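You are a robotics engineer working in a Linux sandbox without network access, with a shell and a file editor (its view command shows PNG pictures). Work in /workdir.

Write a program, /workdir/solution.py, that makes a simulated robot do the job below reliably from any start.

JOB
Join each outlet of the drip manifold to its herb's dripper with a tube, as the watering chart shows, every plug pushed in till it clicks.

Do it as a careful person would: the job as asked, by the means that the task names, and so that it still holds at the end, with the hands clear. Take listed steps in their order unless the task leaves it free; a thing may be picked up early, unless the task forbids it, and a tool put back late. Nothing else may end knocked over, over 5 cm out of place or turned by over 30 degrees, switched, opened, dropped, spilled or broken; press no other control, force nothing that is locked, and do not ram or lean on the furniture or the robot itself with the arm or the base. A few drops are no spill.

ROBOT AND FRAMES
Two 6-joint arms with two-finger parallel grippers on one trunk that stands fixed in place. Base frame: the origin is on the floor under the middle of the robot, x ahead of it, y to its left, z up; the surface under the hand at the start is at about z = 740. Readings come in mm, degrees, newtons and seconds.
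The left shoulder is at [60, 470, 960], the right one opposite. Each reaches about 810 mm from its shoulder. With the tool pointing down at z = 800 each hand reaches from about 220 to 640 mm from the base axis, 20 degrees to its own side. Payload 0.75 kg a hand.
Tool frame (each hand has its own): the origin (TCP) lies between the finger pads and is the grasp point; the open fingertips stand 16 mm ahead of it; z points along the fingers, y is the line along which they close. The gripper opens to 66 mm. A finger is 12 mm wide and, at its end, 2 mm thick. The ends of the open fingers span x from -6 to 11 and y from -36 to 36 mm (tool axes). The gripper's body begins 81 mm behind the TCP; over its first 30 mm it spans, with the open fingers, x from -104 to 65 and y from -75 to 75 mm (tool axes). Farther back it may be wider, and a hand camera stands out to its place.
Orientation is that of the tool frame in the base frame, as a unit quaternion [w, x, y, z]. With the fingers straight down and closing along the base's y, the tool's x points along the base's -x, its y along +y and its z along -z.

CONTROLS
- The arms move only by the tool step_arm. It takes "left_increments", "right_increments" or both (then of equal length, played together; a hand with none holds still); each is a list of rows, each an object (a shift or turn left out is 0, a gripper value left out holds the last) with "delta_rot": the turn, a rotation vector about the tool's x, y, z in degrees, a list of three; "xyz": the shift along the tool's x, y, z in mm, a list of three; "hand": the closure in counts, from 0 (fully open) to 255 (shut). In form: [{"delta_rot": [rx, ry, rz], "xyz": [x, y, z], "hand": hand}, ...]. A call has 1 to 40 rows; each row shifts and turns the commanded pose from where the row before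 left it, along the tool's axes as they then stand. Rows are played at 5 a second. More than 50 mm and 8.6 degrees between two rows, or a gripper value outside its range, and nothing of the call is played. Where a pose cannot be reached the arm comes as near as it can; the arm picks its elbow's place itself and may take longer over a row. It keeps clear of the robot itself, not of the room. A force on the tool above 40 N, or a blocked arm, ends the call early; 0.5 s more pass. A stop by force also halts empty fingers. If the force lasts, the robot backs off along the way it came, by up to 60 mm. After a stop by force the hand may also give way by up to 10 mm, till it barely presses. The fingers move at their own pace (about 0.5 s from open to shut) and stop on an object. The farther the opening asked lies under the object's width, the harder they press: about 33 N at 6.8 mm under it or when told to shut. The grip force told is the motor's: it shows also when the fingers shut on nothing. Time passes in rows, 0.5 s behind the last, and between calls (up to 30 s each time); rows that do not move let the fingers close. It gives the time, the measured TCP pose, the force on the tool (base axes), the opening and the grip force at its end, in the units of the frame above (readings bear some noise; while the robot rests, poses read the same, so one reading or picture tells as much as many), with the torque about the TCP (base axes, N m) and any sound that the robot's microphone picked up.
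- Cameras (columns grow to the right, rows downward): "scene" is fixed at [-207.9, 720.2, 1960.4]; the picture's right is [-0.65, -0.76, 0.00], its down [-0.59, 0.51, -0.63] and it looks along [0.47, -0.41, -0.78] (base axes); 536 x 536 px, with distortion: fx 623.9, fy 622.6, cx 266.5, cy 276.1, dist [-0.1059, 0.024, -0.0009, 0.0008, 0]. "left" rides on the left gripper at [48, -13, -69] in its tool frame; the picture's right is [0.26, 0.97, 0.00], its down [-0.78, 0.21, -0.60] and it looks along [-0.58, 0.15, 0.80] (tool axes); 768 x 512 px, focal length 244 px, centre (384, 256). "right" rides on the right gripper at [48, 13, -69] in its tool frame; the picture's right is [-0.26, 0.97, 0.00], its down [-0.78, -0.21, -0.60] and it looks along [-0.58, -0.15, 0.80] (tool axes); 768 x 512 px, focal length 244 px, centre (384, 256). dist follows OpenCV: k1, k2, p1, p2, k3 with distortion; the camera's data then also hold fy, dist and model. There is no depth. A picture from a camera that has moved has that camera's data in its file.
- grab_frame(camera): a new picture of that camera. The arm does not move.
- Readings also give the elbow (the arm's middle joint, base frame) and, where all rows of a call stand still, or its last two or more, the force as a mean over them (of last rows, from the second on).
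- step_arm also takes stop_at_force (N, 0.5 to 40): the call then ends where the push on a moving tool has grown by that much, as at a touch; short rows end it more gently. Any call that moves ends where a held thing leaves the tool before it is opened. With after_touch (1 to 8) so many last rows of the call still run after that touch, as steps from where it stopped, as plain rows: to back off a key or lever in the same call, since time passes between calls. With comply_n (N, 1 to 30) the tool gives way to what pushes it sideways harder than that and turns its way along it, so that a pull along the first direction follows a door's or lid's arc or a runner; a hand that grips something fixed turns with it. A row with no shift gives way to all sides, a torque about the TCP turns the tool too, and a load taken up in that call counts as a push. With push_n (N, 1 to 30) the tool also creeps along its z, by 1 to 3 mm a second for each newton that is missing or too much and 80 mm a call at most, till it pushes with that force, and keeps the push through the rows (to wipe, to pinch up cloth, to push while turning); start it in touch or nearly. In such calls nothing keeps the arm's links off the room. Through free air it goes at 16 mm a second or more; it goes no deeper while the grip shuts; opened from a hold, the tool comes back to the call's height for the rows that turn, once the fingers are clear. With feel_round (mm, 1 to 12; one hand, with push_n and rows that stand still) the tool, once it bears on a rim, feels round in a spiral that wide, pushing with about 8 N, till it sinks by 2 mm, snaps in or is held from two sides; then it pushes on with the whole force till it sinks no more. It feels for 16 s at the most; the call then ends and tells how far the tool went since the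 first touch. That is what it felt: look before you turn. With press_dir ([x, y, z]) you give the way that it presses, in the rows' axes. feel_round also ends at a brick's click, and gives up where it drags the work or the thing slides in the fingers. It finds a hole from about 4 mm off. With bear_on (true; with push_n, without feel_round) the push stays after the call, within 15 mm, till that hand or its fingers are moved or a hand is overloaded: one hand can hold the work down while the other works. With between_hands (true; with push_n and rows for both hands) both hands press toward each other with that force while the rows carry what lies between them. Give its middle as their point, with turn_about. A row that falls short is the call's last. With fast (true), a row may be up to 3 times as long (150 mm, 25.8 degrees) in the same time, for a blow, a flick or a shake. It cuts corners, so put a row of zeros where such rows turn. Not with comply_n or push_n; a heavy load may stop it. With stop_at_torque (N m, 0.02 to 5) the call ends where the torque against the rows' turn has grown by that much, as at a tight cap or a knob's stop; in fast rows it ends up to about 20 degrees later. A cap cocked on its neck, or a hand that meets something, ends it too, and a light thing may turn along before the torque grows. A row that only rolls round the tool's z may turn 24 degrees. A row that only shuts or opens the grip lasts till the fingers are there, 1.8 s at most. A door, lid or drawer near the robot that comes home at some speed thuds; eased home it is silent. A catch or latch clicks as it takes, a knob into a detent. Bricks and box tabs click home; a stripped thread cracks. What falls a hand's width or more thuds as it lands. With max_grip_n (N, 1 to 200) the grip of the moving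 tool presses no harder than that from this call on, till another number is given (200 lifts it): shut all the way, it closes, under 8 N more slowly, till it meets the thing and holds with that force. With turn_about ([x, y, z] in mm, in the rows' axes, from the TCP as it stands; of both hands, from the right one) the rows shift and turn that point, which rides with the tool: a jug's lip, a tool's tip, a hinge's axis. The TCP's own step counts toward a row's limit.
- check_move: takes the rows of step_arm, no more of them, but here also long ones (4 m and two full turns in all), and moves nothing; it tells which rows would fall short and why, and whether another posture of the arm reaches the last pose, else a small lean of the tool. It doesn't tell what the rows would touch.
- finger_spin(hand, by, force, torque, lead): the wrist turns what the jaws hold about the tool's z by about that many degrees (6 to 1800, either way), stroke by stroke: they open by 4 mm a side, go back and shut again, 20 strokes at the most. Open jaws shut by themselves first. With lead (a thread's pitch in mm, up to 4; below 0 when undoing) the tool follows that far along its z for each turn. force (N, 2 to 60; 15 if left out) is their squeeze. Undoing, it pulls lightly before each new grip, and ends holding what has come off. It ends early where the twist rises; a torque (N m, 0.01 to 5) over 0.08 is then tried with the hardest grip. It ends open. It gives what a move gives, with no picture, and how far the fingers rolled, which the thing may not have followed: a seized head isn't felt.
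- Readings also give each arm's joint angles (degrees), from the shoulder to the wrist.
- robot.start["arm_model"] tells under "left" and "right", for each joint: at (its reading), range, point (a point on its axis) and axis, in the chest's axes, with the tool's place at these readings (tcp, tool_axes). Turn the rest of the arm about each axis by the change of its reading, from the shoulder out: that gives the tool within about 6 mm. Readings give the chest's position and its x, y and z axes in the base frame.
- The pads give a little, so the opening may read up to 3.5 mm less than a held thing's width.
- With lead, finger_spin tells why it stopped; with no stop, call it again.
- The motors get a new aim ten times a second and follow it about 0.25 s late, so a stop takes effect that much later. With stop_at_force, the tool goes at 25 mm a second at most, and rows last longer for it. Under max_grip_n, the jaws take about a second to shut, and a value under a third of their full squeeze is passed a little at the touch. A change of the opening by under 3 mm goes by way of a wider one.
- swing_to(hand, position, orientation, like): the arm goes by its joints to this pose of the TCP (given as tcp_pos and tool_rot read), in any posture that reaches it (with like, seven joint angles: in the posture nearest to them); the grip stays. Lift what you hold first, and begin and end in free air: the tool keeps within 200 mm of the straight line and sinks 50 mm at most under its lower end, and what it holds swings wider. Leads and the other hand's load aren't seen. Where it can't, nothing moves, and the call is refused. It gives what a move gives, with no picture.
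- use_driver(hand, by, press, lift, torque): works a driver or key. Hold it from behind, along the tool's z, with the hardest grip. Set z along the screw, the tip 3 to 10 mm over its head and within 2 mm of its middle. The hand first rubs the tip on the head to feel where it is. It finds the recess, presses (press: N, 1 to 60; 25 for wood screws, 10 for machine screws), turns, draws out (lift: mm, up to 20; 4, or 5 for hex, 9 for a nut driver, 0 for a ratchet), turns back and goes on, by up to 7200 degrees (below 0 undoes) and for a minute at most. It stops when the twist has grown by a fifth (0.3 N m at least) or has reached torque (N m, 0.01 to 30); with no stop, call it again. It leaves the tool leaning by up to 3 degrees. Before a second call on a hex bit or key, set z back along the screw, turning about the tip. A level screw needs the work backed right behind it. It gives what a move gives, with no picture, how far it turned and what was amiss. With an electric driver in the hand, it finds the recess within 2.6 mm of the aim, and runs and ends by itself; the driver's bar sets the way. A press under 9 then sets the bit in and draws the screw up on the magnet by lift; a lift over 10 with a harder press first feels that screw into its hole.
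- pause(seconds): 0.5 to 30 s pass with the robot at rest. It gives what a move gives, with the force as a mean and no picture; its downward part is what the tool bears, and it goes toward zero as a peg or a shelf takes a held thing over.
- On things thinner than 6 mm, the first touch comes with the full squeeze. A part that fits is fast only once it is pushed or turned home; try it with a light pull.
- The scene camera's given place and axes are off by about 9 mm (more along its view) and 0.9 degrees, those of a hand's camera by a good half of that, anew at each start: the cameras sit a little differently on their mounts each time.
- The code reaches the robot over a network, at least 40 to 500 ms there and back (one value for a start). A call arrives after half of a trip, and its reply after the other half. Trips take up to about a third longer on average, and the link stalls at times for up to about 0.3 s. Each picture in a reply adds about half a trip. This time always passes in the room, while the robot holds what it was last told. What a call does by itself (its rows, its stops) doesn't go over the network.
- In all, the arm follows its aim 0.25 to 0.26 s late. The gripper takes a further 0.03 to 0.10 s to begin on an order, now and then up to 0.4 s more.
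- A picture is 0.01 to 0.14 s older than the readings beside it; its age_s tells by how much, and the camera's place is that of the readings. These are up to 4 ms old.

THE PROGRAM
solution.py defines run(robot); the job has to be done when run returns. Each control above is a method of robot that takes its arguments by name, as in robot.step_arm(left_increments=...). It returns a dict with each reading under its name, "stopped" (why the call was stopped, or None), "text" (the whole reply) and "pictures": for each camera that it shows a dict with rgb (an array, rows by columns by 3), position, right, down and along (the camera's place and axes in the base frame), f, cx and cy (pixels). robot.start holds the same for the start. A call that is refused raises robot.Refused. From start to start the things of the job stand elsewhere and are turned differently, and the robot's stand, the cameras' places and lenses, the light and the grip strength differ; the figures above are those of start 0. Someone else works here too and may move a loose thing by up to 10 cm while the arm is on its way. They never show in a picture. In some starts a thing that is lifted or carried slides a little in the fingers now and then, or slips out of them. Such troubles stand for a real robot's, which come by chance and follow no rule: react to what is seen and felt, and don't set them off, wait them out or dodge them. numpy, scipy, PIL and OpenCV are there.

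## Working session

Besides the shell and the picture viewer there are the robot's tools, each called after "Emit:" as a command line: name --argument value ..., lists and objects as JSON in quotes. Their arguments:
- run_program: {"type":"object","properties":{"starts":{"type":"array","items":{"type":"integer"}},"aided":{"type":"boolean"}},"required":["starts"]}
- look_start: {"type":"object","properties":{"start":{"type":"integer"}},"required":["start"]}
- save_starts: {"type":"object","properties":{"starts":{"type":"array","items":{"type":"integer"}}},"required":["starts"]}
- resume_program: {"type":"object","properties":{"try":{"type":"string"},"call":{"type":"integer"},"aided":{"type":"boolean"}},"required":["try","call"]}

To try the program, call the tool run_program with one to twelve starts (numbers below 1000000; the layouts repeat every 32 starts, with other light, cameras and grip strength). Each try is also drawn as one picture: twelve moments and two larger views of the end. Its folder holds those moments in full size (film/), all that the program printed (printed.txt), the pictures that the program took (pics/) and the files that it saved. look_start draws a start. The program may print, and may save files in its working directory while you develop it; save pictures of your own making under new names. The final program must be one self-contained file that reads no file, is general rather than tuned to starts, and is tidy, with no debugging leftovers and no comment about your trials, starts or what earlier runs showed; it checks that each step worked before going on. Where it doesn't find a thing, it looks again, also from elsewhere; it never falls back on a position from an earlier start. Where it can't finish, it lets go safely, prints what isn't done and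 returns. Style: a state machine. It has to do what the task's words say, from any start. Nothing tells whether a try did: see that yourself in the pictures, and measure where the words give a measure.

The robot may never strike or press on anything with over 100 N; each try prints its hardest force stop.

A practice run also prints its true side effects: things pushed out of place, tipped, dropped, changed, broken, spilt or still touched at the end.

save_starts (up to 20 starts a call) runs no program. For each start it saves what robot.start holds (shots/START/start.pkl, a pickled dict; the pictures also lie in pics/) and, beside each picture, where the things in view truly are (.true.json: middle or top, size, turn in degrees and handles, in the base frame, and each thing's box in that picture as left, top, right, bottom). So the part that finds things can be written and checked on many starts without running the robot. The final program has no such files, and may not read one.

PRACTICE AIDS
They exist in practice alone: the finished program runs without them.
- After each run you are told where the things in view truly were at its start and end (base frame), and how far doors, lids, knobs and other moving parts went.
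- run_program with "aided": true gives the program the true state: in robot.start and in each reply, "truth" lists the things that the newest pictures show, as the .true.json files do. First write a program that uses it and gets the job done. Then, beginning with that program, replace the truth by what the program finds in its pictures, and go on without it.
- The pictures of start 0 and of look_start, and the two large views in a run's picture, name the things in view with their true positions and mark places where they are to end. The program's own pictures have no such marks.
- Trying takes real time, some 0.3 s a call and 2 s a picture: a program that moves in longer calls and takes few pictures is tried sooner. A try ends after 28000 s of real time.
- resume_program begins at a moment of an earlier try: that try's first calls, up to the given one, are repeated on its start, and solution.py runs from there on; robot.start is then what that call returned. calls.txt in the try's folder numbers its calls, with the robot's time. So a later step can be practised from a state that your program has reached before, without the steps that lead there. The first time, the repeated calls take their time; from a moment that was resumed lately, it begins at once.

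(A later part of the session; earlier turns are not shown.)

```bash
cd /workdir/dev; cat src/e_plugs.py src/h_rows.py
```

```text
# ------------------------------------------------------------------------------------- plugs

PLUG_RADIUS, PLUG_LENGTH = 7.0, 24.0
STEM_LENGTH, BOOT_LENGTH, TUBE_RADIUS = 10.0, 8.0, 3.0


@dataclass
class Plug:
    """The middle of a plug's orange body, and the direction from its tube to its stem."""
    middle: np.ndarray
    axis: np.ndarray
    quality: float = 1.0

    def along(self, distance):
        return self.middle + distance * self.axis

    def seen_from(self, position, axes):
        return Plug(axes.T @ (self.middle - position), axes.T @ self.axis, self.quality)

    def carried_by(self, position, axes):
        return Plug(position + axes @ self.middle, axes @ self.axis, self.quality)


def orange(rgb):
    """Likeness to the plugs' colour, which glare makes paler and overexposure yellower."""
    level = rgb[..., 0]
    chroma = level - rgb[..., 2]
    hue = (rgb[..., 1] - rgb[..., 2]) / np.maximum(chroma, 1)
    return (ramp(chroma / (np.minimum(level, 180) + 12), 0.3, 0.48) * ramp(level, 22, 38)
            * ramp(hue, 0.28, 0.36) * ramp(hue - 0.5 * ramp(level, 235, 252), 0.7, 0.62))


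def darkness(image):
    """How much darker than their surroundings the narrow things in a flattened picture are."""
    grey = cv2.GaussianBlur(image.mean(2), (0, 0), 1)
    return 1 - grey / (cv2.morphologyEx(grey, cv2.MORPH_CLOSE, np.ones((21, 21))) + 1)


def orange_spots(picture, least=25):
    """The pixels of each patch of the plugs' colour."""
    mask = (orange(cv2.GaussianBlur(picture.rgb, (0, 0), 0.8)) > 0.5).astype(np.uint8)
    for operation in (cv2.MORPH_CLOSE, cv2.MORPH_OPEN):
        mask = cv2.morphologyEx(mask, operation, np.ones((3, 3), np.uint8))
    count, labels, stats, _ = cv2.connectedComponentsWithStats(mask, connectivity=4)
    return [np.argwhere(labels[y:y + h, x:x + w] == i)[:, ::-1] + [x, y]
            for i, (x, y, w, h, area) in enumerate(stats) if i and area >= least]


def body_outline(plug, picture):
    """Pixels along the silhouette of the plug's body: side, stem end, side, tube end."""
    sight = picture.position - plug.middle
    height = sight @ plug.axis
    toward = sight - height * plug.axis
    grazing = np.arccos(min(PLUG_RADIUS / norm(toward), 0.9))
    toward = unit(toward)
    aside = np.cross(plug.axis, toward)
    half, line, arc = PLUG_LENGTH / 2, np.linspace(-0.85, 0.85, 9), np.linspace(-0.8, 0.8, 9)

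    def rim(end):
        faces_camera = height * end > half
        return np.pi - arc * (np.pi - grazing) if faces_camera else arc * grazing

    angles = np.r_[np.full(9, -grazing), rim(1), np.full(9, grazing), rim(-1)[::-1]]
    heights = half * np.r_[line, np.ones(9), -line, -np.ones(9)]
    return picture.project(plug.middle + heights[:, None] * plug.axis + PLUG_RADIUS
                           * (np.cos(angles)[:, None] * toward + np.sin(angles)[:, None] * aside))


def body_edges(plug, picture, window, blocked):
    """Where the orange ends, across each pixel of the outline: edges, normals and weights."""
    outline = body_outline(plug, picture)
    normals = unit(np.gradient(outline.reshape(4, 9, 2), axis=1).reshape(-1, 2)[:, ::-1] * [1, -1])
    normals *= np.sign(((outline - outline.mean(0)) * normals).sum(1))[:, None]
    steps = np.arange(-window - 3, window + 3.01, 0.5)
    colours = sample(picture.rgb, outline[:, None] + steps[:, None] * normals[:, None])
    likeness = orange(colours)
    places = np.arange(6, len(steps) - 6)
    drop = sum(likeness[:, places - k] - likeness[:, places + k] for k in (1, 2, 4, 6)) / 4
    change = np.linalg.norm(colours[:, places + 1] - colours[:, places - 1], axis=2)
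    best = (drop * (change + 10) * (1 - 0.2 * np.abs(steps[places]) / window)).argmax(1)
    each = np.arange(len(outline))
    near = colours[each[:, None], places[best][:, None] + np.arange(-5, 6)]
    contrast = near[:, 0] - near[:, -1]
    inside = ((near - near[:, -1:]) * contrast[:, None]).sum(2) / ((contrast ** 2).sum(1) + 1)[:, None]
    offset = steps[places[best]] + 0.5 * (np.clip(inside, 0, 1).sum(1) - 5.5)
    edges = outline + offset[:, None] * normals
    return edges, normals, ramp(drop[each, best], 0.25, 0.6) * picture.shows(edges, blocked, 1)


def fit_plug(guess, pictures, stiffness, windows=(6, 3, 2), blocked=(1, -1)):
    """The pose of the plug that best explains its outline in the pictures.

    stiffness(plug) gives further residuals for what is known beforehand; blocked names the
    fingers that can hide the plug. The quality is the share of the outline that was found.
    """
    first = unit(np.cross(guess.axis, np.eye(3)[np.abs(guess.axis).argmin()]))
    leans = np.radians([first, np.cross(guess.axis, first)])

    def posed(values):
        return Plug(guess.middle + values[:3], unit(guess.axis + values[3:] @ leans))

    values = np.zeros(5)
    for window in windows:
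        found = [body_edges(posed(values), picture, window, blocked) for picture in pictures]

        def residuals(trial):
            plug = posed(trial)
            return np.concatenate([2 * weights * ((body_outline(plug, picture) - edges) * normals).sum(1)
                                   for picture, (edges, normals, weights) in zip(pictures, found)]
                                  + [stiffness(plug)])

        fit = least_squares(residuals, values, loss="soft_l1", max_nfev=15, xtol=1e-3, ftol=1e-3)
        values = fit.x
    weights = np.concatenate([weights for _, _, weights in found])
    plug = posed(values)
    plug.quality = float(((weights > 0.5) & (np.abs(fit.fun[:len(weights)]) < 2.5)).mean())
    return plug


def lying_plugs(picture, around, reach):
    """Rough poses of the level plug bodies near a place; each may point either way."""
    half = int(reach) + 22
    origin = around - [half, half, 0]
    image, shown = picture.flatten(origin, [1, 0, 0], [0, 1, 0], 2 * half + 1, 2 * half + 1)
    colour = cv2.morphologyEx(orange(image) * shown.astype(np.float32), cv2.MORPH_CLOSE, np.ones((3, 3)))
    y, x = np.mgrid[-22:23, -22:23]
    azimuths, scores = np.arange(0, 180, 10), []
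    for cos, sin, _ in map(heading, azimuths):
        along, aside = np.abs(x * cos + y * sin), np.abs(y * cos - x * sin)
        body, ends, sides = (part / part.sum() for part in ((along < 12) & (aside < 6.5),
                                                            (np.abs(along - 18) < 3) & (aside < 6),
                                                            (along < 12) & (np.abs(aside - 9.5) < 1.5)))
        scores.append(cv2.filter2D(colour, -1, body - 0.6 * ends - 0.5 * sides))
    score, best = np.max(scores, 0), np.argmax(scores, 0)
    peaks = np.argwhere((score > 0.45) & (score == cv2.dilate(score, np.ones((13, 13)))))
    return [Plug(origin + [x, y, 0], heading(azimuths[best[y, x]]), score[y, x]) for y, x in peaks]


def tube_likeness(picture, plug):
    """How unbroken a dark line leaves the plug at its tube end."""
    aside = unit(np.cross(plug.middle - picture.position, plug.axis))
    image, _ = picture.flatten(plug.middle - 25 * aside, -plug.axis, aside, 60, 51)
    along = np.arange(16.0, 44.0)
    lines = [np.c_[along, 25 + shift + slope * (along - 12) + bend * (along - 12) ** 2]
             for shift in (-1, 0, 1) for slope in (-0.15, 0, 0.15) for bend in np.linspace(-0.008, 0.008, 7)]
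    dark = sample(darkness(image), np.array(lines))
    return (dark.mean(1) + dark[:, :7].mean(1) + np.percentile(dark, 10, axis=1)).max() / 3


def plugs_on_table(picture, around=None, reach=np.inf):
    """The plugs that lie on the table; if a place is given, those within reach of it."""
    height = TABLE_Z + PLUG_RADIUS
    guesses, plugs = [], []
    for pixels in orange_spots(picture, 15):
        points = picture.at_height(pixels, height)
        middle, size = points.mean(0), np.ptp(points, axis=0).max()
        if (size < 80 and norm(middle - picture.position) < 480
                and (around is None or norm(middle - around) < reach + size / 2)):
            guesses += lying_plugs(picture, middle, size / 2)
    for guess in sorted(guesses, key=lambda guess: -guess.quality):
        if all(norm(guess.middle - plug.middle) > 12 for plug in plugs):
            body = fit_plug(guess, [picture], lambda plug: [2 * (plug.middle[2] - height),
                                                            80 * plug.axis[2]], (4, 3, 2))
            behind, ahead = (tube_likeness(picture, Plug(body.middle, way * body.axis)) for way in (1, -1))
            if body.quality > 0.45 and max(behind, ahead) > 0.25:
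                sureness = ramp(abs(behind - ahead), -0.05, 0.15)
                plugs.append(Plug(body.middle, body.axis * (1 if behind > ahead else -1),
                                  body.quality * sureness))
    return plugs


def plugs_in_air(picture, expected, reach):
    """The plugs within reach of the expected one that point about as it does, the nearest first."""
    plugs = []
    for pixels in orange_spots(picture, 60):
        rays = picture.ray(pixels)
        sight = unit(rays.mean(0))
        solid_angle = ((rays @ picture.axes[:, 2]) ** 3).sum() / picture.focal ** 2
        endwise = abs(sight @ expected.axis)
        area = PLUG_RADIUS * (2 * PLUG_LENGTH * (1 - endwise ** 2) ** 0.5 + np.pi * PLUG_RADIUS * endwise)
        distance = (area / solid_angle) ** 0.5
        guess = Plug(picture.position + distance * sight, expected.axis)
        if norm(guess.middle - expected.middle) < reach + 0.25 * distance:
            plug = fit_plug(guess, [picture], lambda plug: 6 * (plug.axis - expected.axis))
            if plug.quality > 0.55 and norm(plug.middle - expected.middle) < reach:
                plugs.append(plug)
    return sorted(plugs, key=lambda plug: norm(plug.middle - expected.middle) / plug.quality)


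def plug_in_hand(picture, expected):
    """The pose in the tool frame of the plug between the shut fingers, from that expected."""
    pose = picture.tool_position, picture.tool_axes

    def flat_between_pads(plug):
        own = plug.seen_from(*pose)
        return np.r_[5 * own.middle[1], 150 * own.axis[1], 8 * (own.axis - expected.axis),
                     0.1 * (own.middle - expected.middle)]

    near_finger = (1 if picture.arm.mount[0][1] > 0 else -1,)
    return fit_plug(expected.carried_by(*pose), [picture], flat_between_pads, (12, 6, 3, 2),
                    near_finger).seen_from(*pose)


# --------------------------------------------------------------------- keeping track of a row

SEAT_HEIGHT = PLUG_LENGTH / 2


def follow_row(picture, row):
    """Moves the row to where the picture shows its pattern of free and plugged sockets."""
    reach = (150, 130 + 2.5 * row.spacing)
    free = np.array([top[:2] for score, top in find_sockets(picture, row, row.middle, reach)
                     if score > 0.4]).reshape(-1, 2)
    plugged = np.array([picture.at_height(pixels.mean(0), row.height + SEAT_HEIGHT)[:2]
                        for pixels in orange_spots(picture, 60)]).reshape(-1, 2)
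    marks = [plugged if number in row.taken else free for number in range(6)]
    slack = np.array([10.0 if number in row.taken else 5.0 for number in range(6)])
    steps = (np.arange(6) - 2.5) * row.spacing

    def agreement(middle, azimuth):
        tops = middle + steps[:, None] * heading(azimuth)[:2]
        gaps = np.array([np.linalg.norm(own - top, axis=1).min(initial=99) for own, top in zip(marks, tops)])
        strays = np.linalg.norm(free[:, None] - tops, axis=2).min(1) > 10
        return (ramp(gaps / slack, 2, 0.6).sum() - 0.5 * strays.sum()
                - 0.6 * ramp(norm(middle - row.middle), 8, 24) - abs(azimuth - row.azimuth) / 40)

    poses = [(row.middle, row.azimuth)]
    for first, second in combinations(range(6), 2):
        for a, b in product(marks[first], marks[second]):
            azimuth = azimuth_of(b - a)
            if abs(norm(b - a) - (steps[second] - steps[first])) < 8 and abs(azimuth + 90) < 50:
                middle = (a + b - (steps[first] + steps[second]) * heading(azimuth)[:2]) / 2
                poses.append((middle, azimuth))
    scores = [agreement(*pose) for pose in poses]
    if max(scores) > scores[0] + 0.5 and max(scores) > 3.2:
        row.middle, row.azimuth = poses[int(np.argmax(scores))]
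    elif scores[0] < 2.5:
        raise Setback(f"the {row.name}s are not clearly in sight")


def socket_top(pictures, row, expected, tolerance):
    """The top of the free socket near the expected place, from the pictures that show it."""
    seen = []
    for picture in pictures:
        hits = find_sockets(picture, row, expected, (tolerance, tolerance), 0.5)
        if hits and hits[0][0] > 0.4:
            seen.append((picture, picture.project(hits[0][1])))
    if not seen or seen[-1][0] is not pictures[-1]:
        raise Setback(f"the {row.name} is not where it was")
    return least_squares(lambda top: np.r_[np.concatenate([picture.project(top) - pixel
                                                           for picture, pixel in seen]),
                                           1.2 * (top[2] - row.height)], expected, loss="soft_l1").x
```

```bash
cd /workdir/dev; cat src/g_tubes.py src/m_job.py
```

```text
# ---------------------------------------------------------------------------- picking up tubes

TRACE_STEP, TRACE_START, TRACE_END = 4.0, 20.0, 124.0


@dataclass
class Pick:
    """A way to grip a tube: tail is the length of tube left between the fingers and the plug."""
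    plug: Plug
    point: np.ndarray
    axes: np.ndarray
    opening: float
    tail: float
    cost: float

    def pose(self, gap):
        """The tool pose at which the fingertips are this far short of the tube's middle."""
        return self.point - self.axes @ [PAD_MIDDLE, 0, FINGER_TIP + gap], self.axes


class Obstacles:
    """The boxes that a hand has to keep clear of."""

    def __init__(self, rows, chart_stand):
        self.boxes = []
        for row in rows:
            axes = about_z(row.azimuth + 90)
            for ahead, behind, half_length, top in row.bulk:
                self.boxes.append((np.r_[row.middle, 0], axes, [-ahead, -half_length, TABLE_Z],
                                   [behind, half_length, top]))
        self.boxes.append((np.r_[chart_stand[:2], TABLE_Z], about_z(chart_stand[2]) @ about_y(CHART_LEAN),
                           [0, -405, 0], [120, 20, 310]))

    def clearance(self, points):
        gaps = []
        for origin, axes, low, high in self.boxes:
            own = (points - origin) @ axes
            gaps.append(np.linalg.norm(own - np.clip(own, low, high), axis=1).min())
        return min(gaps)


def hand_points(opening):
    """Tool-frame points on the outside of the fingers, the gripper's body and the camera."""
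    fingers = [[PAD_MIDDLE + edge * (5 + 0.25 * (FINGER_TIP - z)), side * (opening / 2 + thickness), z]
               for z, thickness in ((16, 2), (0, 7), (-20, 20), (-30, 30), (-40, 38), (-60, 45), (-81, 45))
               for edge in (-1, 0, 1) for side in (-1, 1)]
    body = [[x, y, z] for x in (-111, -55, 0, 65) for y in (-55, 0, 55) for z in (-90, -135)]
    camera = [[x, y, z] for x, z in ((35, -55), (68, -52), (78, -85)) for y in (-37, 0, 37)]
    return np.array(fingers + body + camera, float)


def trace_tube(picture, plug, normal):
    """Follows the tube from the plug, in the plane through it that has this normal.

    Gives points on the tube at even steps, its direction there, and the free room beside it.
    """
    frame = np.array([-plug.axis, unit(np.cross(normal, -plug.axis))])
    centre = np.array([20, 120])
    origin = plug.middle - (PLUG_RADIUS - TUBE_RADIUS) * normal - centre @ frame
    image, shown = picture.flatten(origin, *frame, int(TRACE_END) + 45, 2 * centre[1])
    dark = darkness(image)
    ridge = np.where(shown, cv2.GaussianBlur(ramp(dark, 0.15, 0.75), (0, 0), 1.3), 0.2).astype(np.float32)
    stuff = np.maximum(ramp(dark, 0.35, 0.55), orange(image)) * shown.astype(np.float32)

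    paths = (centre + np.c_[np.full(7, TRACE_START), np.arange(-3, 4)])[:, None]
    courses, scores = np.zeros(7), -0.02 * np.arange(-3, 4) ** 2
    bends = np.radians(np.arange(-12, 13, 3))
    for _ in range(int((TRACE_END - TRACE_START) / TRACE_STEP)):
        courses = (courses[:, None] + bends).ravel()
        paths = np.repeat(paths, len(bends), 0)
        ends = paths[:, -1] + TRACE_STEP * np.c_[np.cos(courses), np.sin(courses)]
        scores = (scores[:, None] - 5 * bends ** 2).ravel() + sample(ridge, ends)
        order = np.argsort(-scores)
        cells = np.round(np.c_[ends, 15 * courses])[order]
        kept = order[np.sort(np.unique(cells, axis=0, return_index=True)[1])[:120]]
        paths, courses, scores = np.concatenate([paths, ends[:, None]], 1)[kept], courses[kept], scores[kept]
    path = paths[0]
    tangents = unit(np.gradient(cv2.blur(path, (1, 5), borderType=cv2.BORDER_REPLICATE), axis=0))
    offsets = np.arange(6.0, 24.0)
    beside = path[:, None, None] + (np.array([offsets, -offsets])[..., None]
                                    * (tangents[:, ::-1] * [1, -1])[:, None, None])
    crowded = (sample(stuff, beside) > 0.5).any(1)
    room = np.where(crowded.any(1), offsets[crowded.argmax(1)], offsets[-1])
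    room[sample(ridge, path) < 0.4] = 0
    room = cv2.erode(room[:, None], np.ones((5, 1)))[:, 0]
    return origin + path @ frame, tangents @ frame, room


def plan_pick(arm, picture, plug, obstacles):
    """The best way for this arm to grip the tube a little behind the plug, or None."""
    points, tangents, room = trace_tube(picture, plug, UP)
    tails = TRACE_START + TRACE_STEP * np.arange(len(points))
    options = [(abs(tails[i] - 56) / 25 + abs(pitch) / 25 + abs(roll) / 8 + max(17 - room[i], 0) / 3,
                i, pitch, roll)
               for i in np.flatnonzero((tails >= 44) & (tails <= TRACE_END - 10) & (room >= 8))
               for pitch in (0, 12, 24, 36, -15) for roll in (0, -10, 10, -20, 20)]
    for cost, i, pitch, roll in sorted(options):
        opening = np.clip(room[i] + 4, 13, 24 - 0.45 * abs(roll))
        axes = about_z(azimuth_of(tangents[i])) @ turn([roll, 0, 0]) @ pointing(0, pitch)
        pick = Pick(plug, points[i], axes, opening, tails[i], cost + 4 * (1 - plug.quality))
        position = pick.pose(-TUBE_RADIUS)[0]
        if (arm.reaches(position, axes) and arm.reaches(*pick.pose(90))
                and obstacles.clearance(position + hand_points(opening) @ axes.T) > 6):
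            return pick
    return None


# --------------------------------------------------------------------------------------- job

GRIP_POINT, GRIP_ABOVE_MIDDLE = np.array([PAD_MIDDLE, 0, 5.4]), 8.0
GRIP_PITCHES = (50, 55, 60)
STEM_TIP = PLUG_LENGTH / 2 + STEM_LENGTH
MOST_SETBACKS = 10

# Views as hand, place and the azimuth and pitch of the fingers.
TABLE_VIEWS = {"left": [((380, 420, 1000), -15, 2), ((490, 420, 1000), -15, 10)],
               "right": [((380, -250, 1000), 15, 2), ((490, -250, 1000), 15, 10)]}
ROW_VIEWS = {"left": [((470, 250, 930), -65, 35), ((410, 120, 980), -15, 8), ((440, 110, 960), -15, 40)],
             "right": [((470, -120, 930), 65, 35), ((390, 20, 950), 35, 15), ((440, 40, 950), 30, 40)]}
LABEL_VIEWS = {"left": ((370, 130, 890), -15, 55), "right": ((370, 10, 890), 15, 55)}
CHART_VIEW = ((380, 0, 960), 8, 72)
SURVEY_SHIFTS = ((0, 0, 0), (-30, 35, 20), (25, -35, 25), (-45, -20, 45))


def view_pose(view, shift=(0, 0, 0)):
    place, azimuth, pitch = view
    return np.add(place, shift, dtype=float), pointing(azimuth, pitch)


def home_pose(arm):
    return np.array([340.0, 50 + 300 * arm.sign, 1030]), pointing(-15 * arm.sign, 15)


def ideal_grip(pitch):
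    """A plug, in the tool frame, that stands upright when the fingers have this pitch."""
    axis = about_y(pitch) @ UP
    return Plug(GRIP_POINT + GRIP_ABOVE_MIDDLE * axis, axis)


def upright(grip, middle, azimuth):
    """The tool pose that has the held plug upright with its middle at this place."""
    axes = pointing(azimuth, np.degrees(np.arctan2(grip.axis[0], grip.axis[2])))
    return middle - axes @ grip.middle, axes


def first_reachable(arm, poses):
    for pose in poses:
        if arm.reaches(*pose):
            return pose
    raise Setback(f"the {arm.side} arm has no pose for the next step")


def shifted(pose, shift):
    return pose[0] + shift, pose[1]


class State(Enum):
    SURVEY = auto()
    CHOOSE = auto()
    FETCH = auto()
    PRESENT = auto()
    TAKE = auto()
    CARRY = auto()
    INSERT = auto()
    CHECK = auto()
    DONE = auto()


class Job:
    """The state machine. Each state's method does its step, checks it and gives the next state."""

    def __init__(self, robot):
        self.robot = robot
        self.left, self.right = Arm(robot, "left"), Arm(robot, "right")
        self.outlets, self.drippers = outlet_row(), dripper_row()
        self.links, self.chart_stand = {}, None
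        self.outlet = self.holder = self.inserter = None
        self.tail = self.expected = self.grip = None
        self.setbacks = 0
        self.steps = {State.SURVEY: self.survey, State.CHOOSE: self.choose, State.FETCH: self.fetch,
                      State.PRESENT: self.present, State.TAKE: self.take, State.CARRY: self.carry,
                      State.INSERT: self.insert, State.CHECK: self.check}

    def run(self, state=State.SURVEY):
        while state is not State.DONE:
            state = self.advance(state)

    def advance(self, state):
        try:
            return self.steps[state]()
        except Setback as setback:
            print(f"{state.name}: {setback}")
            self.setbacks += 1
            return State.DONE

    @property
    def target(self):
        """The row and number of the socket that is to be plugged next: the dripper comes first."""
        dripper = self.links[self.outlet]
        return (self.outlets, self.outlet) if dripper in self.drippers.taken else (self.drippers, dripper)

    def survey(self):
        shift = SURVEY_SHIFTS[self.setbacks % len(SURVEY_SHIFTS)]
        arms = self.right, self.left
        pictures = {arm: [] for arm in arms}
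        for index in range(2):
            travel({arm: view_pose(TABLE_VIEWS[arm.side][index], shift) for arm in arms})
            for arm in arms:
                pictures[arm].append(arm.look())
        for arm in arms:
            calibrate_colours(arm, pictures[arm])
            calibrate_mount(arm, pictures[arm] + [Picture(arm, self.robot.start["pictures"][arm.side])])
        labels = []
        for arm in arms:
            for view in ROW_VIEWS[arm.side] + [LABEL_VIEWS[arm.side]]:
                arm.move(view_pose(view, shift))
                pictures[arm].append(arm.look())
            labels.append(pictures[arm].pop())
            if arm is self.right:
                arm.move(view_pose(CHART_VIEW, shift))
                chart = arm.look()
            arm.move(home_pose(arm))
        calibrate_joints(arms, [self.outlets, self.drippers], sum(pictures.values(), []))
        for picture in labels + [chart]:
            picture.place()
        self.chart_stand = find_chart(chart)
        self.links = match_labels(chart_words(chart, self.chart_stand), labels, self.drippers)
        return State.CHOOSE

    def choose(self):
        """Each hand works outward from the middle, so that no tube is in its way."""
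        self.setbacks = 0
        for dripper in (3, 4, 5, 2, 1, 0):
            if dripper not in self.drippers.taken:
                self.outlet = next(outlet for outlet in self.links if self.links[outlet] == dripper)
                self.holder, self.inserter = ((self.left, self.right) if dripper >= 3
                                              else (self.right, self.left))
                return State.FETCH
        return State.CHECK

    def picks_in(self, picture, around=None, reach=np.inf):
        obstacles = Obstacles([self.outlets, self.drippers], self.chart_stand)
        picks = [plan_pick(picture.arm, picture, plug, obstacles)
                 for plug in plugs_on_table(picture, around, reach)
                 if obstacles.clearance(plug.middle[None]) > 3]
        return [pick for pick in picks if pick]

    def fetch(self):
        """The holder grips a tube a little behind one of its plugs and lifts it."""
        arm = self.holder
        arm.open_to(FULL_OPENING)
        picks = []
        for view in TABLE_VIEWS[arm.side]:
            arm.move(view_pose(view))
            picks += self.picks_in(arm.look())
            if any(pick.cost < 0.8 for pick in picks):
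                break
        if not picks:
            raise Setback("no tube is found that can be gripped")
        pick = min(picks, key=lambda pick: pick.cost + pick.point[0] / 400)
        for gap, reach in ((90, 60), (22, 12)):
            arm.move(pick.pose(gap))
            picks = self.picks_in(arm.look(), pick.plug.middle, reach)
            if not picks:
                raise Setback("the tube is not where it was")
            pick = min(picks, key=lambda new: new.cost + norm(new.point - pick.point) / 20)
        arm.open_to(pick.opening)
        arm.settle(*pick.pose(12), tolerance=1.5)
        for _ in range(3):
            arm.move(pick.pose(-12), step=3, stop_at_force=6)
            if (arm.position + FINGER_TIP * arm.axes[:, 2])[2] < TABLE_Z + 3:
                break
        arm.open_to(0)
        if not 1.2 < arm.opening < 6:
            raise Setback("the fingers have not shut on one tube")
        self.tail = Plug(pick.plug.middle, pick.plug.axis).seen_from(arm.position, arm.axes)
        risen = first_reachable(arm, (shifted(pick.pose(0), [-back, 0, 200]) for back in (20, 60, 120)))
        arm.move(pick.pose(40), risen,
                 (np.array([340, risen[0][1], 1170]), pointing(-20 * arm.sign, 25)), step=30)
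        if not arm.holds:
            raise Setback("the tube has slipped out")
        return State.PRESENT

    def approach(self, grips):
        """The first of these grips, with an azimuth, that takes the inserter to its socket."""
        row, number = self.target
        wanted = 60 if row is self.drippers else 0
        seat = row.sockets()[number] + SEAT_HEIGHT * UP
        options = sorted((abs(slant - wanted) + 2 * index * 5, index, slant) for index in range(len(grips))
                         for slant in (range(45, 71, 5) if row is self.drippers else range(0, 61, 5)))
        for _, index, slant in options:
            azimuth = row.azimuth + 90 - self.inserter.sign * slant
            if all(self.inserter.reaches(*upright(grips[index], seat + shift, azimuth))
                   for shift in (12 * heading(azimuth), 90 * UP - 40 * heading(azimuth))):
                return grips[index], azimuth
        raise Setback(f"the {self.inserter.side} arm does not reach {row.name} {number + 1}")

    def take_pose(self, plug, gap):
        """The inserter's pose for gripping the plug, or this far short of that."""
        azimuth = -self.inserter.sign * (55 if self.target[0] is self.drippers else 85)
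        position, axes = upright(self.grip, np.zeros(3), azimuth)
        lean = aligning(-UP, plug.axis)
        return plug.middle + lean @ (position - gap * heading(azimuth)), lean @ axes

    def present(self):
        """The holder lets the next plug hang where the inserter can take it."""
        holder, inserter = self.holder, self.inserter
        self.grip, _ = self.approach([ideal_grip(pitch) for pitch in GRIP_PITCHES])
        inserter.open_to(FULL_OPENING)
        if self.target[0] is self.drippers:
            azimuth = -55 * holder.sign
            pose = np.array([315.0, 0, 1195]), pointing(azimuth, 45)
            self.expected = Plug(pose[0] + 60 * heading(azimuth) - 240 * UP, -UP)
            holder.move(pose, step=30)
        else:
            outlet, dripper = self.outlets.sockets()[self.outlet], self.drippers.sockets()[self.links[self.outlet]]
            pitch = 75 - np.degrees(np.arctan2(2.5 - self.tail.middle[2] + 10, self.tail.middle[0]))
            axes = pointing(-65 * holder.sign, pitch)
            pose = first_reachable(holder, (
                (np.array([outlet[0] - 65, 0.65 * dripper[1] + 0.35 * outlet[1] + holder.sign * aside, 905])
                 - axes @ self.tail.middle, axes) for aside in range(0, 200, 15)))
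            self.expected = Plug(pose[0] + axes @ self.tail.middle, -UP)
            inserter.move(shifted(self.take_pose(self.expected, 150), 30 * UP))
            holder.move(first_reachable(holder, (shifted(pose, [0, holder.sign * aside, 90])
                                                 for aside in range(0, 100, 15))), pose, step=25)
        if not holder.holds:
            raise Setback("the tube has slipped out")
        return State.TAKE

    def take(self):
        """The inserter grips the hanging plug."""
        arm, plug = self.inserter, self.expected
        arm.move(shifted(self.take_pose(plug, 130), 30 * UP))
        for gap, reach in ((55, 110), (20, 30), (0, 15), (None, 12)):
            found = plugs_in_air(arm.look(), plug, reach)
            if not found:
                raise Setback("the hanging plug is not seen")
            plug = found[0]
            if gap is not None:
                arm.settle(*self.take_pose(plug, gap), tolerance=8 if gap else 2)
            if gap == 20:
                arm.open_to(40)
        arm.open_to(0)
        if not 10 < arm.opening < 15.5:
            raise Setback("the fingers have not shut on the plug")
        self.grip = plug_in_hand(arm.look(), plug.seen_from(arm.position, arm.axes))
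        if self.target[0] is self.outlets:
            self.holder.open_to(36)
            self.holder.move(shifted((self.holder.position, self.holder.axes), -100 * self.holder.axes[:, 2]),
                             home_pose(self.holder))
        return State.CARRY

    def escort_pose(self, middle):
        """A pose for the holder that keeps the tube slack and high while the plug is at this place."""
        azimuth = azimuth_of(middle - self.holder.shoulder)
        return first_reachable(self.holder, (
            (middle + rise * UP - back * heading(azimuth), pointing(azimuth, pitch))
            for back, rise in ((80, 240), (120, 230), (160, 215), (195, 195), (230, 170), (260, 130))
            for pitch in (45, 55, 65, 75)))

    def carry(self):
        """The inserter brings the plug near its socket, round the tubes that are in place."""
        row, number = self.target
        arm = self.inserter
        _, azimuth = self.approach([self.grip])
        top = row.sockets()[number]
        near = top + 75 * UP - 45 * heading(azimuth)
        if row is self.drippers:
            taken = [each.sockets()[n][1] for each in (self.outlets, self.drippers) for n in each.taken]
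            aside = arm.sign * max(arm.sign * y + 60 for y in taken + [top[1] - 20 * arm.sign])
            places = [np.array([self.outlets.middle[0] - 70, aside, 950]), np.array([near[0], aside, 925]), near]
            legs = [{arm: upright(self.grip, place, azimuth)} for place in places]
            if self.holder.holds:
                for leg, place in zip(legs, places):
                    leg[self.holder] = self.escort_pose(place)
            travel(*legs, step=25)
        else:
            arm.move(upright(self.grip, near + 10 * UP - 15 * heading(azimuth), azimuth), step=25)
        if not arm.holds:
            raise Setback("the plug has slipped out")
        return State.INSERT

    def insert(self):
        """The inserter pushes the plug into its socket till it clicks, and lets go."""
        row, number = self.target
        arm = self.inserter
        pictures = [arm.look()]
        if row is self.outlets:
            follow_row(pictures[0], row)
        self.grip = plug_in_hand(pictures[0], self.grip)
        _, azimuth = self.approach([self.grip])
        top = socket_top(pictures, row, row.sockets()[number], 10)
        arm.settle(*upright(self.grip, top + (STEM_TIP + 13) * UP, azimuth), tolerance=4)
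        pictures.append(arm.look())
        self.grip = plug_in_hand(pictures[1], self.grip)
        top = socket_top(pictures, row, top, 8)
        arm.settle(*upright(self.grip, top + (STEM_TIP + 7) * UP, azimuth), tolerance=1.5)
        reply = play({arm: [{}] * 5}, push_n=15, feel_round=6, press_dir=(arm.axes.T @ -UP).tolist())
        arm.aim = arm.joints.copy()
        if "snap" not in str(reply.get("heard")):
            raise Setback("the plug has not clicked")
        row.taken.add(number)
        arm.open_to(27 if row is self.outlets else 36)
        seated = arm.position, arm.axes
        arm.move(shifted(seated, -40 * heading(azimuth) + 12 * UP), step=10)
        arm.look()
        arm.move(shifted(seated, -100 * heading(azimuth) + 50 * UP))
        if row is self.drippers:
            return State.PRESENT
        arm.move(home_pose(arm))
        return State.CHOOSE

    def check(self):
        return State.DONE


def run(robot):
    Job(robot).run()
```

```bash
cd /workdir/dev; cat src/z_dev.py off.py m3.py; cat src/f_chart.py; ls /workdir /workdir/runs
```

```text
# ---- development wrapper (not part of the final program)
import pickle, traceback, sys, time as _time
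np.set_printoptions(precision=1, suppress=True, linewidth=200)
RESUME = None
_OUT = open('out.txt', 'w'); _LOG = []; _N = [0, 0, 0.0]; _T0 = _time.time()
def say(*a): _OUT.write(' '.join(map(str, a)) + '\n'); _OUT.flush()
_print = print
def print(*a): _print(f'[{_N[0]} t={_N[2]:.0f}]', *a); say('!!', *a)
class _Proxy:
    def __init__(s, r): s.r, s.start, s.Refused, s.truth = r, r.start, r.Refused, None
    def __getattr__(s, n):
        f = getattr(s.r, n)
        def g(**k):
            r = f(**k); _N[0] += 1
            if n == 'grab_frame':
                _N[1] += 1; s.truth = r.get('truth')
            else:
                _N[2] = r['time']; t = f'{_N[0]} t={r["time"]:.0f}'
                for side in ('left', 'right'):
                    if side + '_increments' in k:
                        t += f" {side[0]}{len(k[side + '_increments'])} {np.array(r[side + '_tcp_pos']).round().astype(int)} F={np.array(r[side + '_wrist_force']).round().astype(int)} w={r[side + '_gripper_width']}"
                extra = [l for l in r['text'].split('\n') if not l.startswith(('time', 'left_', 'right_', 'chest', 'left joints', 'right joints'))]
                say(t, *extra)
            return r
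        return g
def _state(job):
    d = {k: v for k, v in job.__dict__.items() if k not in ('robot', 'steps', 'advance', 'left', 'right', 'holder', 'inserter', 'outlets', 'drippers')}
    def plain(v):
        if isinstance(v, Plug): return ('Plug', v.__dict__)
        if isinstance(v, State): return ('State', v.name)
        return v
    return dict(job={k: plain(v) for k, v in d.items()}, arms={a.side: {k: v for k, v in a.__dict__.items() if k != 'robot'} for a in (job.left, job.right)},
                rows=[(r.middle, r.azimuth, set(r.taken)) for r in (job.outlets, job.drippers)], holder=job.holder and job.holder.side)
def _restore(job, d):
    for k, v in d['job'].items():
        if isinstance(v, tuple) and v and isinstance(v[0], str): v = Plug(**v[1]) if v[0] == 'Plug' else State[v[1]]
        setattr(job, k, v)
    for a in (job.left, job.right): a.__dict__.update(d['arms'][a.side])
    for r, v in zip((job.outlets, job.drippers), d['rows']): r.middle, r.azimuth, r.taken = v
    if d['holder']: job.holder, job.inserter = (job.left, job.right) if d['holder'] == 'left' else (job.right, job.left)
def _spy(name, fmt):
    f = globals()[name]
    def g(*a, **k):
        r = f(*a, **k); say('   ', name, fmt(r, *a, **k)); return r
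    globals()[name] = g
_pl = lambda p: f'{p.middle} {np.round(p.axis * 100).astype(int)} q={p.quality:.2f}'
_spy('plugs_in_air', lambda r, *a: '; '.join(map(_pl, r)) + ' exp ' + _pl(a[1]))
_spy('plug_in_hand', lambda r, *a: f'{r.middle} pitch {np.degrees(np.arctan2(r.axis[0], r.axis[2])):.0f} q={r.quality:.2f}')
_spy('socket_top', lambda r, *a: f'{r} moved {r - a[2]}')
_spy('follow_row', lambda r, *a: f'{a[1].middle} {a[1].azimuth:.1f}')
_spy('plan_pick', lambda r, *a: _pl(a[2]) + (f' -> {r.point} tail {r.tail} open {r.opening} cost {r.cost:.1f} z {np.round(r.axes[:, 2] * 100)}' if r else ' none'))
_spy('calibrate_joints', lambda r, *a: f'n={len(r)} med={np.median(r):.2f} ' + ' '.join(str(x.offsets) for x in a[0]) + ' ' + ' '.join(f'{x.middle} {x.azimuth:.0f}' for x in a[1]))
_spy('match_labels', lambda r, *a: r)
def run(robot):
    rb = _Proxy(robot); job = Job(rb); state = State.SURVEY; states = {}
    look, settle = Arm.look, Arm.settle
    def look2(s):
        p = look(s); say(f'{_N[0]} PIC {_N[1] - 1} {s.side}')
        _LOG.append(dict(call=_N[0], side=s.side, joints=p.joints, opening=p.opening, focal=p.focal, centre=p.centre, truth=rb.truth)); return p
    def settle2(s, position, axes, *a, **k):
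        settle(s, position, axes, *a, **k); say('    settled', s.position - position)
    Arm.look, Arm.settle = look2, settle2
    if RESUME:
        name, d = pickle.load(open(f'/workdir/runs/{RESUME[0]}/log.pkl', 'rb'))[1][RESUME[1]]
        _restore(job, d); state = State[name]; _N[0] = RESUME[1]
    advance = job.advance
    def advance2(state):
        states[_N[0]] = (state.name, pickle.loads(pickle.dumps(_state(job))))
        say(f'== {state.name} call {_N[0]} outlet {job.outlet} real {_time.time() - _T0:.0f}'); return advance(state)
    job.advance = advance2
    try:
        job.run(state)
    except Exception:
        say(traceback.format_exc()); _print(traceback.format_exc()[-600:])
    states[10 ** 6] = ('DONE', _state(job))
    _print('taken', sorted(job.outlets.taken), sorted(job.drippers.taken), f'calls {_N[0]} pics {_N[1]} t {_N[2]:.0f} real {_time.time() - _T0:.0f}')
    pickle.dump((_LOG, states), open('log.pkl', 'wb'))
# offline harness
import pickle,glob,os,sys,time,numpy as np
np.set_printoptions(precision=2,suppress=True,linewidth=200)
for f in sorted(glob.glob('/workdir/dev/src/[a-y]_*.py')): exec(compile(open(f).read(),f,'exec'))
class Fake:
    def __init__(s,start): s.start=start
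    def grab_frame(s,camera): return {'pictures':{camera:s.pic}}
def survey(s,run='018'):
    rb=Fake(pickle.load(open(f'/workdir/shots/{s}/start.pkl','rb'))); A={k:Arm(rb,k) for k in('left','right')}; P=[]
    first={k:Picture(A[k],rb.start['pictures'][k]) for k in A}
    for d in pickle.load(open(f'/workdir/runs/{run}_start{s}/d.pkl','rb')):
        a=A[d['side']]; a.take_readings(d['reading']); rb.pic=d['pic']; p=a.look(); p.truth=d['truth']; P.append(p)
    calibrate_mount(A['left'],[first['left'],P[0],P[1]]); calibrate_mount(A['right'],[first['right'],P[6],P[7]])
    for k,ii in (('left',(0,1)),('right',(6,7))):
        calibrate_colours(A[k],[P[i] for i in ii])
        for i,p in enumerate(P):
            if p.arm is A[k] and i not in ii: p.rgb*=A[k].colour_gains
    for p in P: p.place()
    return A,P
def show(ims,n,sc=1,name='m'):
    ims=[np.clip(i,0,255).astype(np.uint8) for i in ims]; ims=[cv2.cvtColor(i,cv2.COLOR_GRAY2BGR) if i.ndim==2 else i[...,::-1] for i in ims]
    h=max(i.shape[0] for i in ims); w=max(i.shape[1] for i in ims); ims=[cv2.copyMakeBorder(np.ascontiguousarray(i),0,h-i.shape[0]+2,0,w-i.shape[1]+2,0) for i in ims]
    while len(ims)%n: ims.append(ims[0]*0)
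    m=np.vstack([np.hstack(ims[i:i+n]) for i in range(0,len(ims),n)])
    cv2.imwrite(f'/workdir/dev/{name}.png',cv2.resize(m,None,fx=sc,fy=sc,interpolation=cv2.INTER_AREA if sc<1 else cv2.INTER_CUBIC))
def calibrated(s,run='018',idx=(9,2,3,5,8,10,0,1,6,7)):
    A,P=survey(s,run); arms=list(A.values()); V=[P[i] for i in idx]
    O=outlet_row(); Dr=dripper_row()
    m=calibrate_joints(arms,[O,Dr],V)
    for p in P: p.place()
    return A,P,O,Dr,m
def cached(s):
    f=f'/workdir/dev/cal{s}.pkl'
    if not os.path.exists(f):
        A,P,O,Dr,m=calibrated(s)
        pickle.dump(({k:(a.offsets,a.tool_shift) for k,a in A.items()},(O.middle,O.azimuth,Dr.middle,Dr.azimuth)),open(f,'wb'))
    A,P=survey(s); c,r=pickle.load(open(f,'rb'))
    for k in A: A[k].offsets,A[k].tool_shift=c[k]
    for p in P: p.place()
    O=outlet_row(); Dr=dripper_row(); O.middle,O.azimuth,Dr.middle,Dr.azimuth=r
    return A,P,O,Dr
GOOD=(0,2,3,4,5,6,7,10,11)
class Run:
    """pictures of a dev run, with the calibration of its end"""
    def __init__(s,name):
        s.dir=glob.glob(f'/workdir/runs/{name}')[0]; s.log,s.states=pickle.load(open(s.dir+'/log.pkl','rb'))
        s.files=[f for f in sorted(glob.glob(s.dir+'/pics/*.png'),key=lambda f:int(f.split('/')[-1].split('_')[0])) if '/000_' not in f]
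        s.files=s.files[len(s.files)-len(s.log):]
        s.job=Job(Fake(pickle.load(open('/workdir/shots/0/start.pkl','rb')))); s.at(10**6)
    def at(s,call):
        d=s.states[max(k for k in s.states if k<=call)][1]; j=s.job
        for k,v in d['job'].items():
            if isinstance(v,tuple) and v and isinstance(v[0],str): v=Plug(**v[1]) if v[0]=='Plug' else State[v[1]]
            setattr(j,k,v)
        for a in (j.left,j.right): a.__dict__.update(d['arms'][a.side])
        for r,v in zip((j.outlets,j.drippers),d['rows']): r.middle,r.azimuth,r.taken=v
        if d['holder']: j.holder,j.inserter=(j.left,j.right) if d['holder']=='left' else (j.right,j.left)
        return j
    def pic(s,i):
        d=s.log[i]; a=getattr(s.job,d['side']); a.joints,a.opening=d['joints'],d['opening']
        p=Picture(a,dict(rgb=cv2.imread(s.files[i])[...,::-1],f=d['focal'],cx=d['centre'][0],cy=d['centre'][1]))
        p.call=d['call']; p.truth=[t for t in d['truth'] or [] if t['name']=='tube plug']; return p
def draw(p,plug,sc=4,h=55):
    o=body_outline(plug,p); c=np.round(o.mean(0)).astype(int); c=np.clip(c,h,p.size-h)
    im=cv2.resize(p.rgb[c[1]-h:c[1]+h,c[0]-h:c[0]+h],None,fx=sc,fy=sc,interpolation=cv2.INTER_CUBIC)
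    for q in (o-c+h+.5)*sc-.5: cv2.circle(im,tuple(np.round(q).astype(int).tolist()),1,(0,255,255),-1)
    return im[::-1,::-1]
import cv2,sys,numpy as np,glob
# m3.py run ncols scale ordinal... (ordinals of pictures taken by the program; all if none)
run=sys.argv[1]; n=int(sys.argv[2]); sc=float(sys.argv[3])
d=glob.glob(f'/workdir/runs/{run}*')[0]
fs=[f for f in sorted(glob.glob(f'{d}/pics/*.png'),key=lambda f:int(f.split('/')[-1].split('_')[0])) if '/000_' not in f]
ims=[]
for a in (sys.argv[4:] or range(len(fs))):
    im=cv2.imread(fs[int(a)])
    if 'scene' not in fs[int(a)]: im=im[::-1,::-1]
    im=cv2.resize(im,(int(im.shape[1]*512/im.shape[0]*sc),int(512*sc)),interpolation=cv2.INTER_AREA if sc<1 else cv2.INTER_CUBIC)
    c=np.zeros((int(512*sc),int(768*sc),3),np.uint8); c[:,:im.shape[1]]=im[:,:c.shape[1]]
    cv2.putText(c,str(a),(5,20),0,0.7,(0,255,255),2); ims.append(c)
while len(ims)%n: ims.append(ims[0]*0)
cv2.imwrite('/workdir/dev/m.png',np.vstack([np.hstack(ims[i:i+n]) for i in range(0,len(ims),n)]))
# ------------------------------------------------------------------------------------- chart

CHART_LEAN, CHART_COLUMN, CHART_LINE, CHART_TOP = 30.0, 205.0, 56.5, 250.0
TILE_WIDTH, TILE_HEIGHT, WORD_WIDTH = 42.0, 48.0, 141.0
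LABEL_AHEAD, LABEL_TOP, LABEL_HEIGHT = 23.0, 800.0, 34.0


def chart_patch(picture, stand, left, top, width, height, step):
    """Grey picture of a part of the chart, measured from the top left corner of the first tile.

    stand is the x, y and azimuth of the chart's foot below that corner, and a rise of the print.
    """
    across = heading(stand[2] - 90)
    down = -about_z(stand[2]) @ about_y(CHART_LEAN) @ UP
    origin = np.r_[stand[:2], TABLE_Z] + left * across + (top - CHART_TOP - stand[3]) * down
    image, shown = picture.flatten(origin, step * across, step * down,
                                   int(width / step), int(height / step))
    return image.mean(2), shown


def chart_entries():
    """Top left corners of the numbered tiles, which run down the first column, then the second."""
    return [(column * CHART_COLUMN, line * CHART_LINE) for column in range(2) for line in range(3)]


def find_chart(picture):
    """The stand at which the picture best shows the pattern of the six tiles."""
    step, margin = 2.0, 12.0
    width, height = CHART_COLUMN + TILE_WIDTH + 2 * margin, 3 * CHART_LINE + margin
    y, x = np.mgrid[:int(height / step), :int(width / step)] * step - margin
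    pattern = np.ones(x.shape, np.float32)
    for left, top in chart_entries():
        across, down = np.abs(x - left - TILE_WIDTH / 2), np.abs(y - top - TILE_HEIGHT / 2)
        pattern[(x > left + 50) & (x < left + 160) & (down < 10)] = 0.6
        pattern[(across < TILE_WIDTH / 2) & (down < TILE_HEIGHT / 2)] = 0
        pattern[(across < 11) & (down < 21)] = 0.6
    pattern = cv2.GaussianBlur(pattern, (0, 0), 1)

    def likeness(stand, aside, above):
        grey, _ = chart_patch(picture, stand, -margin - aside, -margin - above,
                              width + 2 * aside, height + 2 * above, step)
        return cv2.matchTemplate(np.log(grey + 20), pattern, cv2.TM_CCOEFF_NORMED)

    best, aside, above = (0, None), 320, 12
    for depth in range(590, 800, 12):
        for azimuth in range(-18, 19, 6):
            _, score, _, (column, line) = cv2.minMaxLoc(likeness([depth, 240, azimuth, 0], aside, above))
            foot = [depth, 240] + (column * step - aside) * heading(azimuth - 90)[:2]
            if score > best[0]:
                best = (score, np.r_[foot, azimuth, above - line * step])
    if best[0] < 0.5:
        raise Setback("the chart is not in sight")
    simplex = best[1] + np.vstack([np.zeros(4), 3 * np.eye(4)])
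    return minimize(lambda stand: -likeness(stand, 0, 0)[0, 0], best[1], method="Nelder-Mead",
                    options={"initial_simplex": simplex, "xatol": 0.2, "fatol": 1e-3}).x


def chart_words(picture, stand):
    """The word beside each number, cut out with a small border."""
    words = []
    for left, top in chart_entries():
        grey, shown = chart_patch(picture, stand, left + TILE_WIDTH + 3, top + 4,
                                  WORD_WIDTH, TILE_HEIGHT - 8, 0.5)
        paper = np.percentile(grey, 80)
        ink = grey < (paper + np.percentile(grey, 3)) / 2
        lines = np.flatnonzero(ink.mean(1) > 0.35 * ink.mean(1).max())
        if not shown.all() or len(lines) < 15:
            raise Setback("a word of the chart is hidden")
        columns = np.flatnonzero(ink[lines[0]:lines[-1]].mean(0) > 0.1)
        word = grey[lines[0]:lines[-1] + 1, columns[0]:columns[-1] + 1]
        words.append(np.pad(word, len(word) // 5, constant_values=paper))
    return words


def label_scores(words, picture, drippers):
    """How well each word of the chart matches the label under each dripper."""
    across, step = heading(drippers.azimuth), 0.5
    width = drippers.spacing + 12
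    scores = np.zeros((len(words), 6))
    for number, top in enumerate(drippers.sockets()):
        origin = np.r_[top[:2], LABEL_TOP] + LABEL_AHEAD * np.cross(across, UP) - width / 2 * across
        label = picture.flatten(origin, step * across, -step * UP, int(width / step),
                                int(LABEL_HEIGHT / step))[0].mean(2)
        for index, word in enumerate(words):
            for columns in np.geomspace(0.6, 1.05, 22) * drippers.spacing / step:
                for squash in (0.85, 1.0):
                    size = int(columns), int(columns * squash * word.shape[0] / word.shape[1])
                    if size[1] < len(label):
                        scaled = cv2.GaussianBlur(cv2.resize(word, size, interpolation=cv2.INTER_AREA),
                                                  (0, 0), 1.0)
                        match = cv2.matchTemplate(label, scaled, cv2.TM_CCOEFF_NORMED).max()
                        scores[index, number] = max(scores[index, number], match)
    return scores


def match_labels(words, label_pictures, drippers):
    """For each outlet, the number of the dripper whose label has its word."""
    scores = np.max([label_scores(words, picture, drippers) for picture in label_pictures], 0)
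    outlets, partners = linear_sum_assignment(scores, maximize=True)
    paired = scores[:, partners]
    lead = np.add.outer(paired.diagonal(), paired.diagonal()) - paired - paired.T + np.eye(6)
    if lead.min() < 0.12 or np.median(paired.diagonal()) < 0.7:
        raise Setback("the words of the chart do not clearly match the labels")
    return dict(zip(outlets.tolist(), partners.tolist()))


/workdir:
__pycache__
dev
pics
runs
shots
solution.py
start0

/workdir/runs:
002_start1
004_start0
005_start0
006_start0
007_start0
008_start0
009_start0
010_start0
011_start0
012_start0
013_start0
014_start0
015_start0
015_start1
015_start2
016_start0
017_start0
018_start0
018_start1
018_start10
018_start11
018_start2
018_start3
018_start4
018_start5
018_start6
018_start7
018_start8
018_start9
019_start0
019_start3
020_start0
020_start3
```

```bash
cd /workdir; cat runs/020_start3/out.txt | cut -c1-220 | tail -50; python dev/m3.py 020_start3 2 0.9 15 16 17 18
```

```text
20 t=25 l14 [409 120 979] F=[-3  4 -1] w=65.9
21 PIC 10 left
22 t=27 l7 [440 111 956] F=[ 4 -5 -1] w=65.9
23 PIC 11 left
24 t=29 l9 [371 130 891] F=[ 2 -3 -2] w=65.9
25 PIC 12 left
26 t=33 l15 [ 339  352 1030] F=[ 0 -1 -1] w=65.9
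    calibrate_joints n=71 med=0.40 [-1.6 -0.  -0.3  3.6  1.1 -3. ] [-0.5 -0.1  0.1  0.9 -1.3  0.8] [419.8  86.2] -94 [540.9  92.4] -89
    match_labels {0: 2, 1: 0, 2: 4, 3: 1, 4: 5, 5: 3}
== CHOOSE call 26 outlet None real 55
== FETCH call 26 outlet 5 real 55
27 t=39 l1 [ 339  352 1032] F=[ 0 -1 -3] w=65.9
28 t=40 l3 [375 416 999] F=[-3  1 -2] w=65.9
29 PIC 13 left
    plan_pick [323.2 444.2 746.9] [-77  64   0] q=1.00 -> [370.3 415.4 742.7] tail 56.0 open 24.0 cost 0.0 z [   0.    0. -100.]
    plan_pick [299.8 414.5 746.8] [-77  64   1] q=1.00 -> [348.1 390.1 742.4] tail 56.0 open 24.0 cost 0.0 z [   0.    0. -100.]
    plan_pick [412.2 348.5 746.7] [-99  12  -1] q=0.83 -> [467.8 341.9 743. ] tail 56.0 open 24.0 cost 1.1 z [ 21.  -2. -98.]
    plan_pick [416.1 386.3 746.8] [-99  10   0] q=0.36 -> [499.8 380.4 743.2] tail 84.0 open 24.0 cost 3.7 z [   0.    0. -100.]
    plan_pick [525.6 487.9 746.9] [-95  32   0] q=0.89 -> [578.8 470.5 742.9] tail 56.0 open 24.0 cost 0.4 z [   0.    0. -100.]
    plan_pick [536.6 524.1 746.9] [-96  27   0] q=0.89 -> [590.2 507.7 742.8] tail 56.0 open 24.0 cost 0.4 z [   0.    0. -100.]
30 t=42 l5 [347 388 848] F=[0 1 1] w=65.9
31 PIC 14 left
    plan_pick [300.8 415.7 745.7] [-79  62   4] q=1.00 -> [349.5 390.7 739.7] tail 56.0 open 24.0 cost 0.0 z [   0.    0. -100.]
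    plan_pick [324.3 445.1 746.5] [-79  61   3] q=1.00 -> [371.7 416.6 740.9] tail 56.0 open 24.0 cost 0.0 z [   0.    0. -100.]
32 t=43 l2 [349 390 779] F=[0 0 1] w=65.9
33 PIC 15 left
    plan_pick [301.3 416.1 745.3] [-79  60   9] q=0.89 -> [349.9 391.2 736.7] tail 56.0 open 24.0 cost 0.4 z [   0.    0. -100.]
34 t=44 l1 [348 390 777] F=[-1  0  1] w=24.2
35 t=45 l1 [349 390 764] F=[1 0 2] w=24.2
    settled [ 0.5 -0.2 -1.1]
36 t=47 l8 [349 390 756] F=[0 0 2] w=24.2 stopped in row 5 (left hand): the force on the tool changed by as much as was asked; the commanded pose now lies on the row's line, as far along as the tool got
37 t=48 l1 [348 390 756] F=[-1  0  0] w=3.5
38 t=52 l16 [ 331  389 1166] F=[ 1  0 -2] w=3.5
== PRESENT call 38 outlet 5 real 98
39 t=52 r1 [ 337 -254 1030] F=[0 0 0] w=65.9
40 t=56 l17 [ 311   -1 1184] F=[-2  4 -3] w=3.5
== TAKE call 40 outlet 5 real 113
41 t=59 r9 [ 267 -152  999] F=[2 3 0] w=65.9
42 PIC 16 right
    plugs_in_air [381.7 -41.3 983.6] [ 36  15 -92] q=1.00 exp [349.4 -49.1 955. ] [   0    0 -100] q=1.00
43 t=61 r9 [333 -77 978] F=[-2 -2  1] w=65.9
    settled [-0.1  0.8 -1.7]
44 PIC 17 right
    plugs_in_air [360.4 -51.6 992.8] [ 10 -17 -98] q=0.78 exp [381.7 -41.3 983.6] [ 36  15 -92] q=1.00
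45 t=64 r9 [ 339  -60 1009] F=[ 1  0 -3] w=65.9
    settled [ 0.2 -1.1 -0.7]
46 t=65 r1 [ 339  -61 1010] F=[ 1  0 -1] w=40.2
47 PIC 18 right
    plugs_in_air  exp [360.4 -51.6 992.8] [ 10 -17 -98] q=0.78
!! TAKE: the hanging plug is not seen
```

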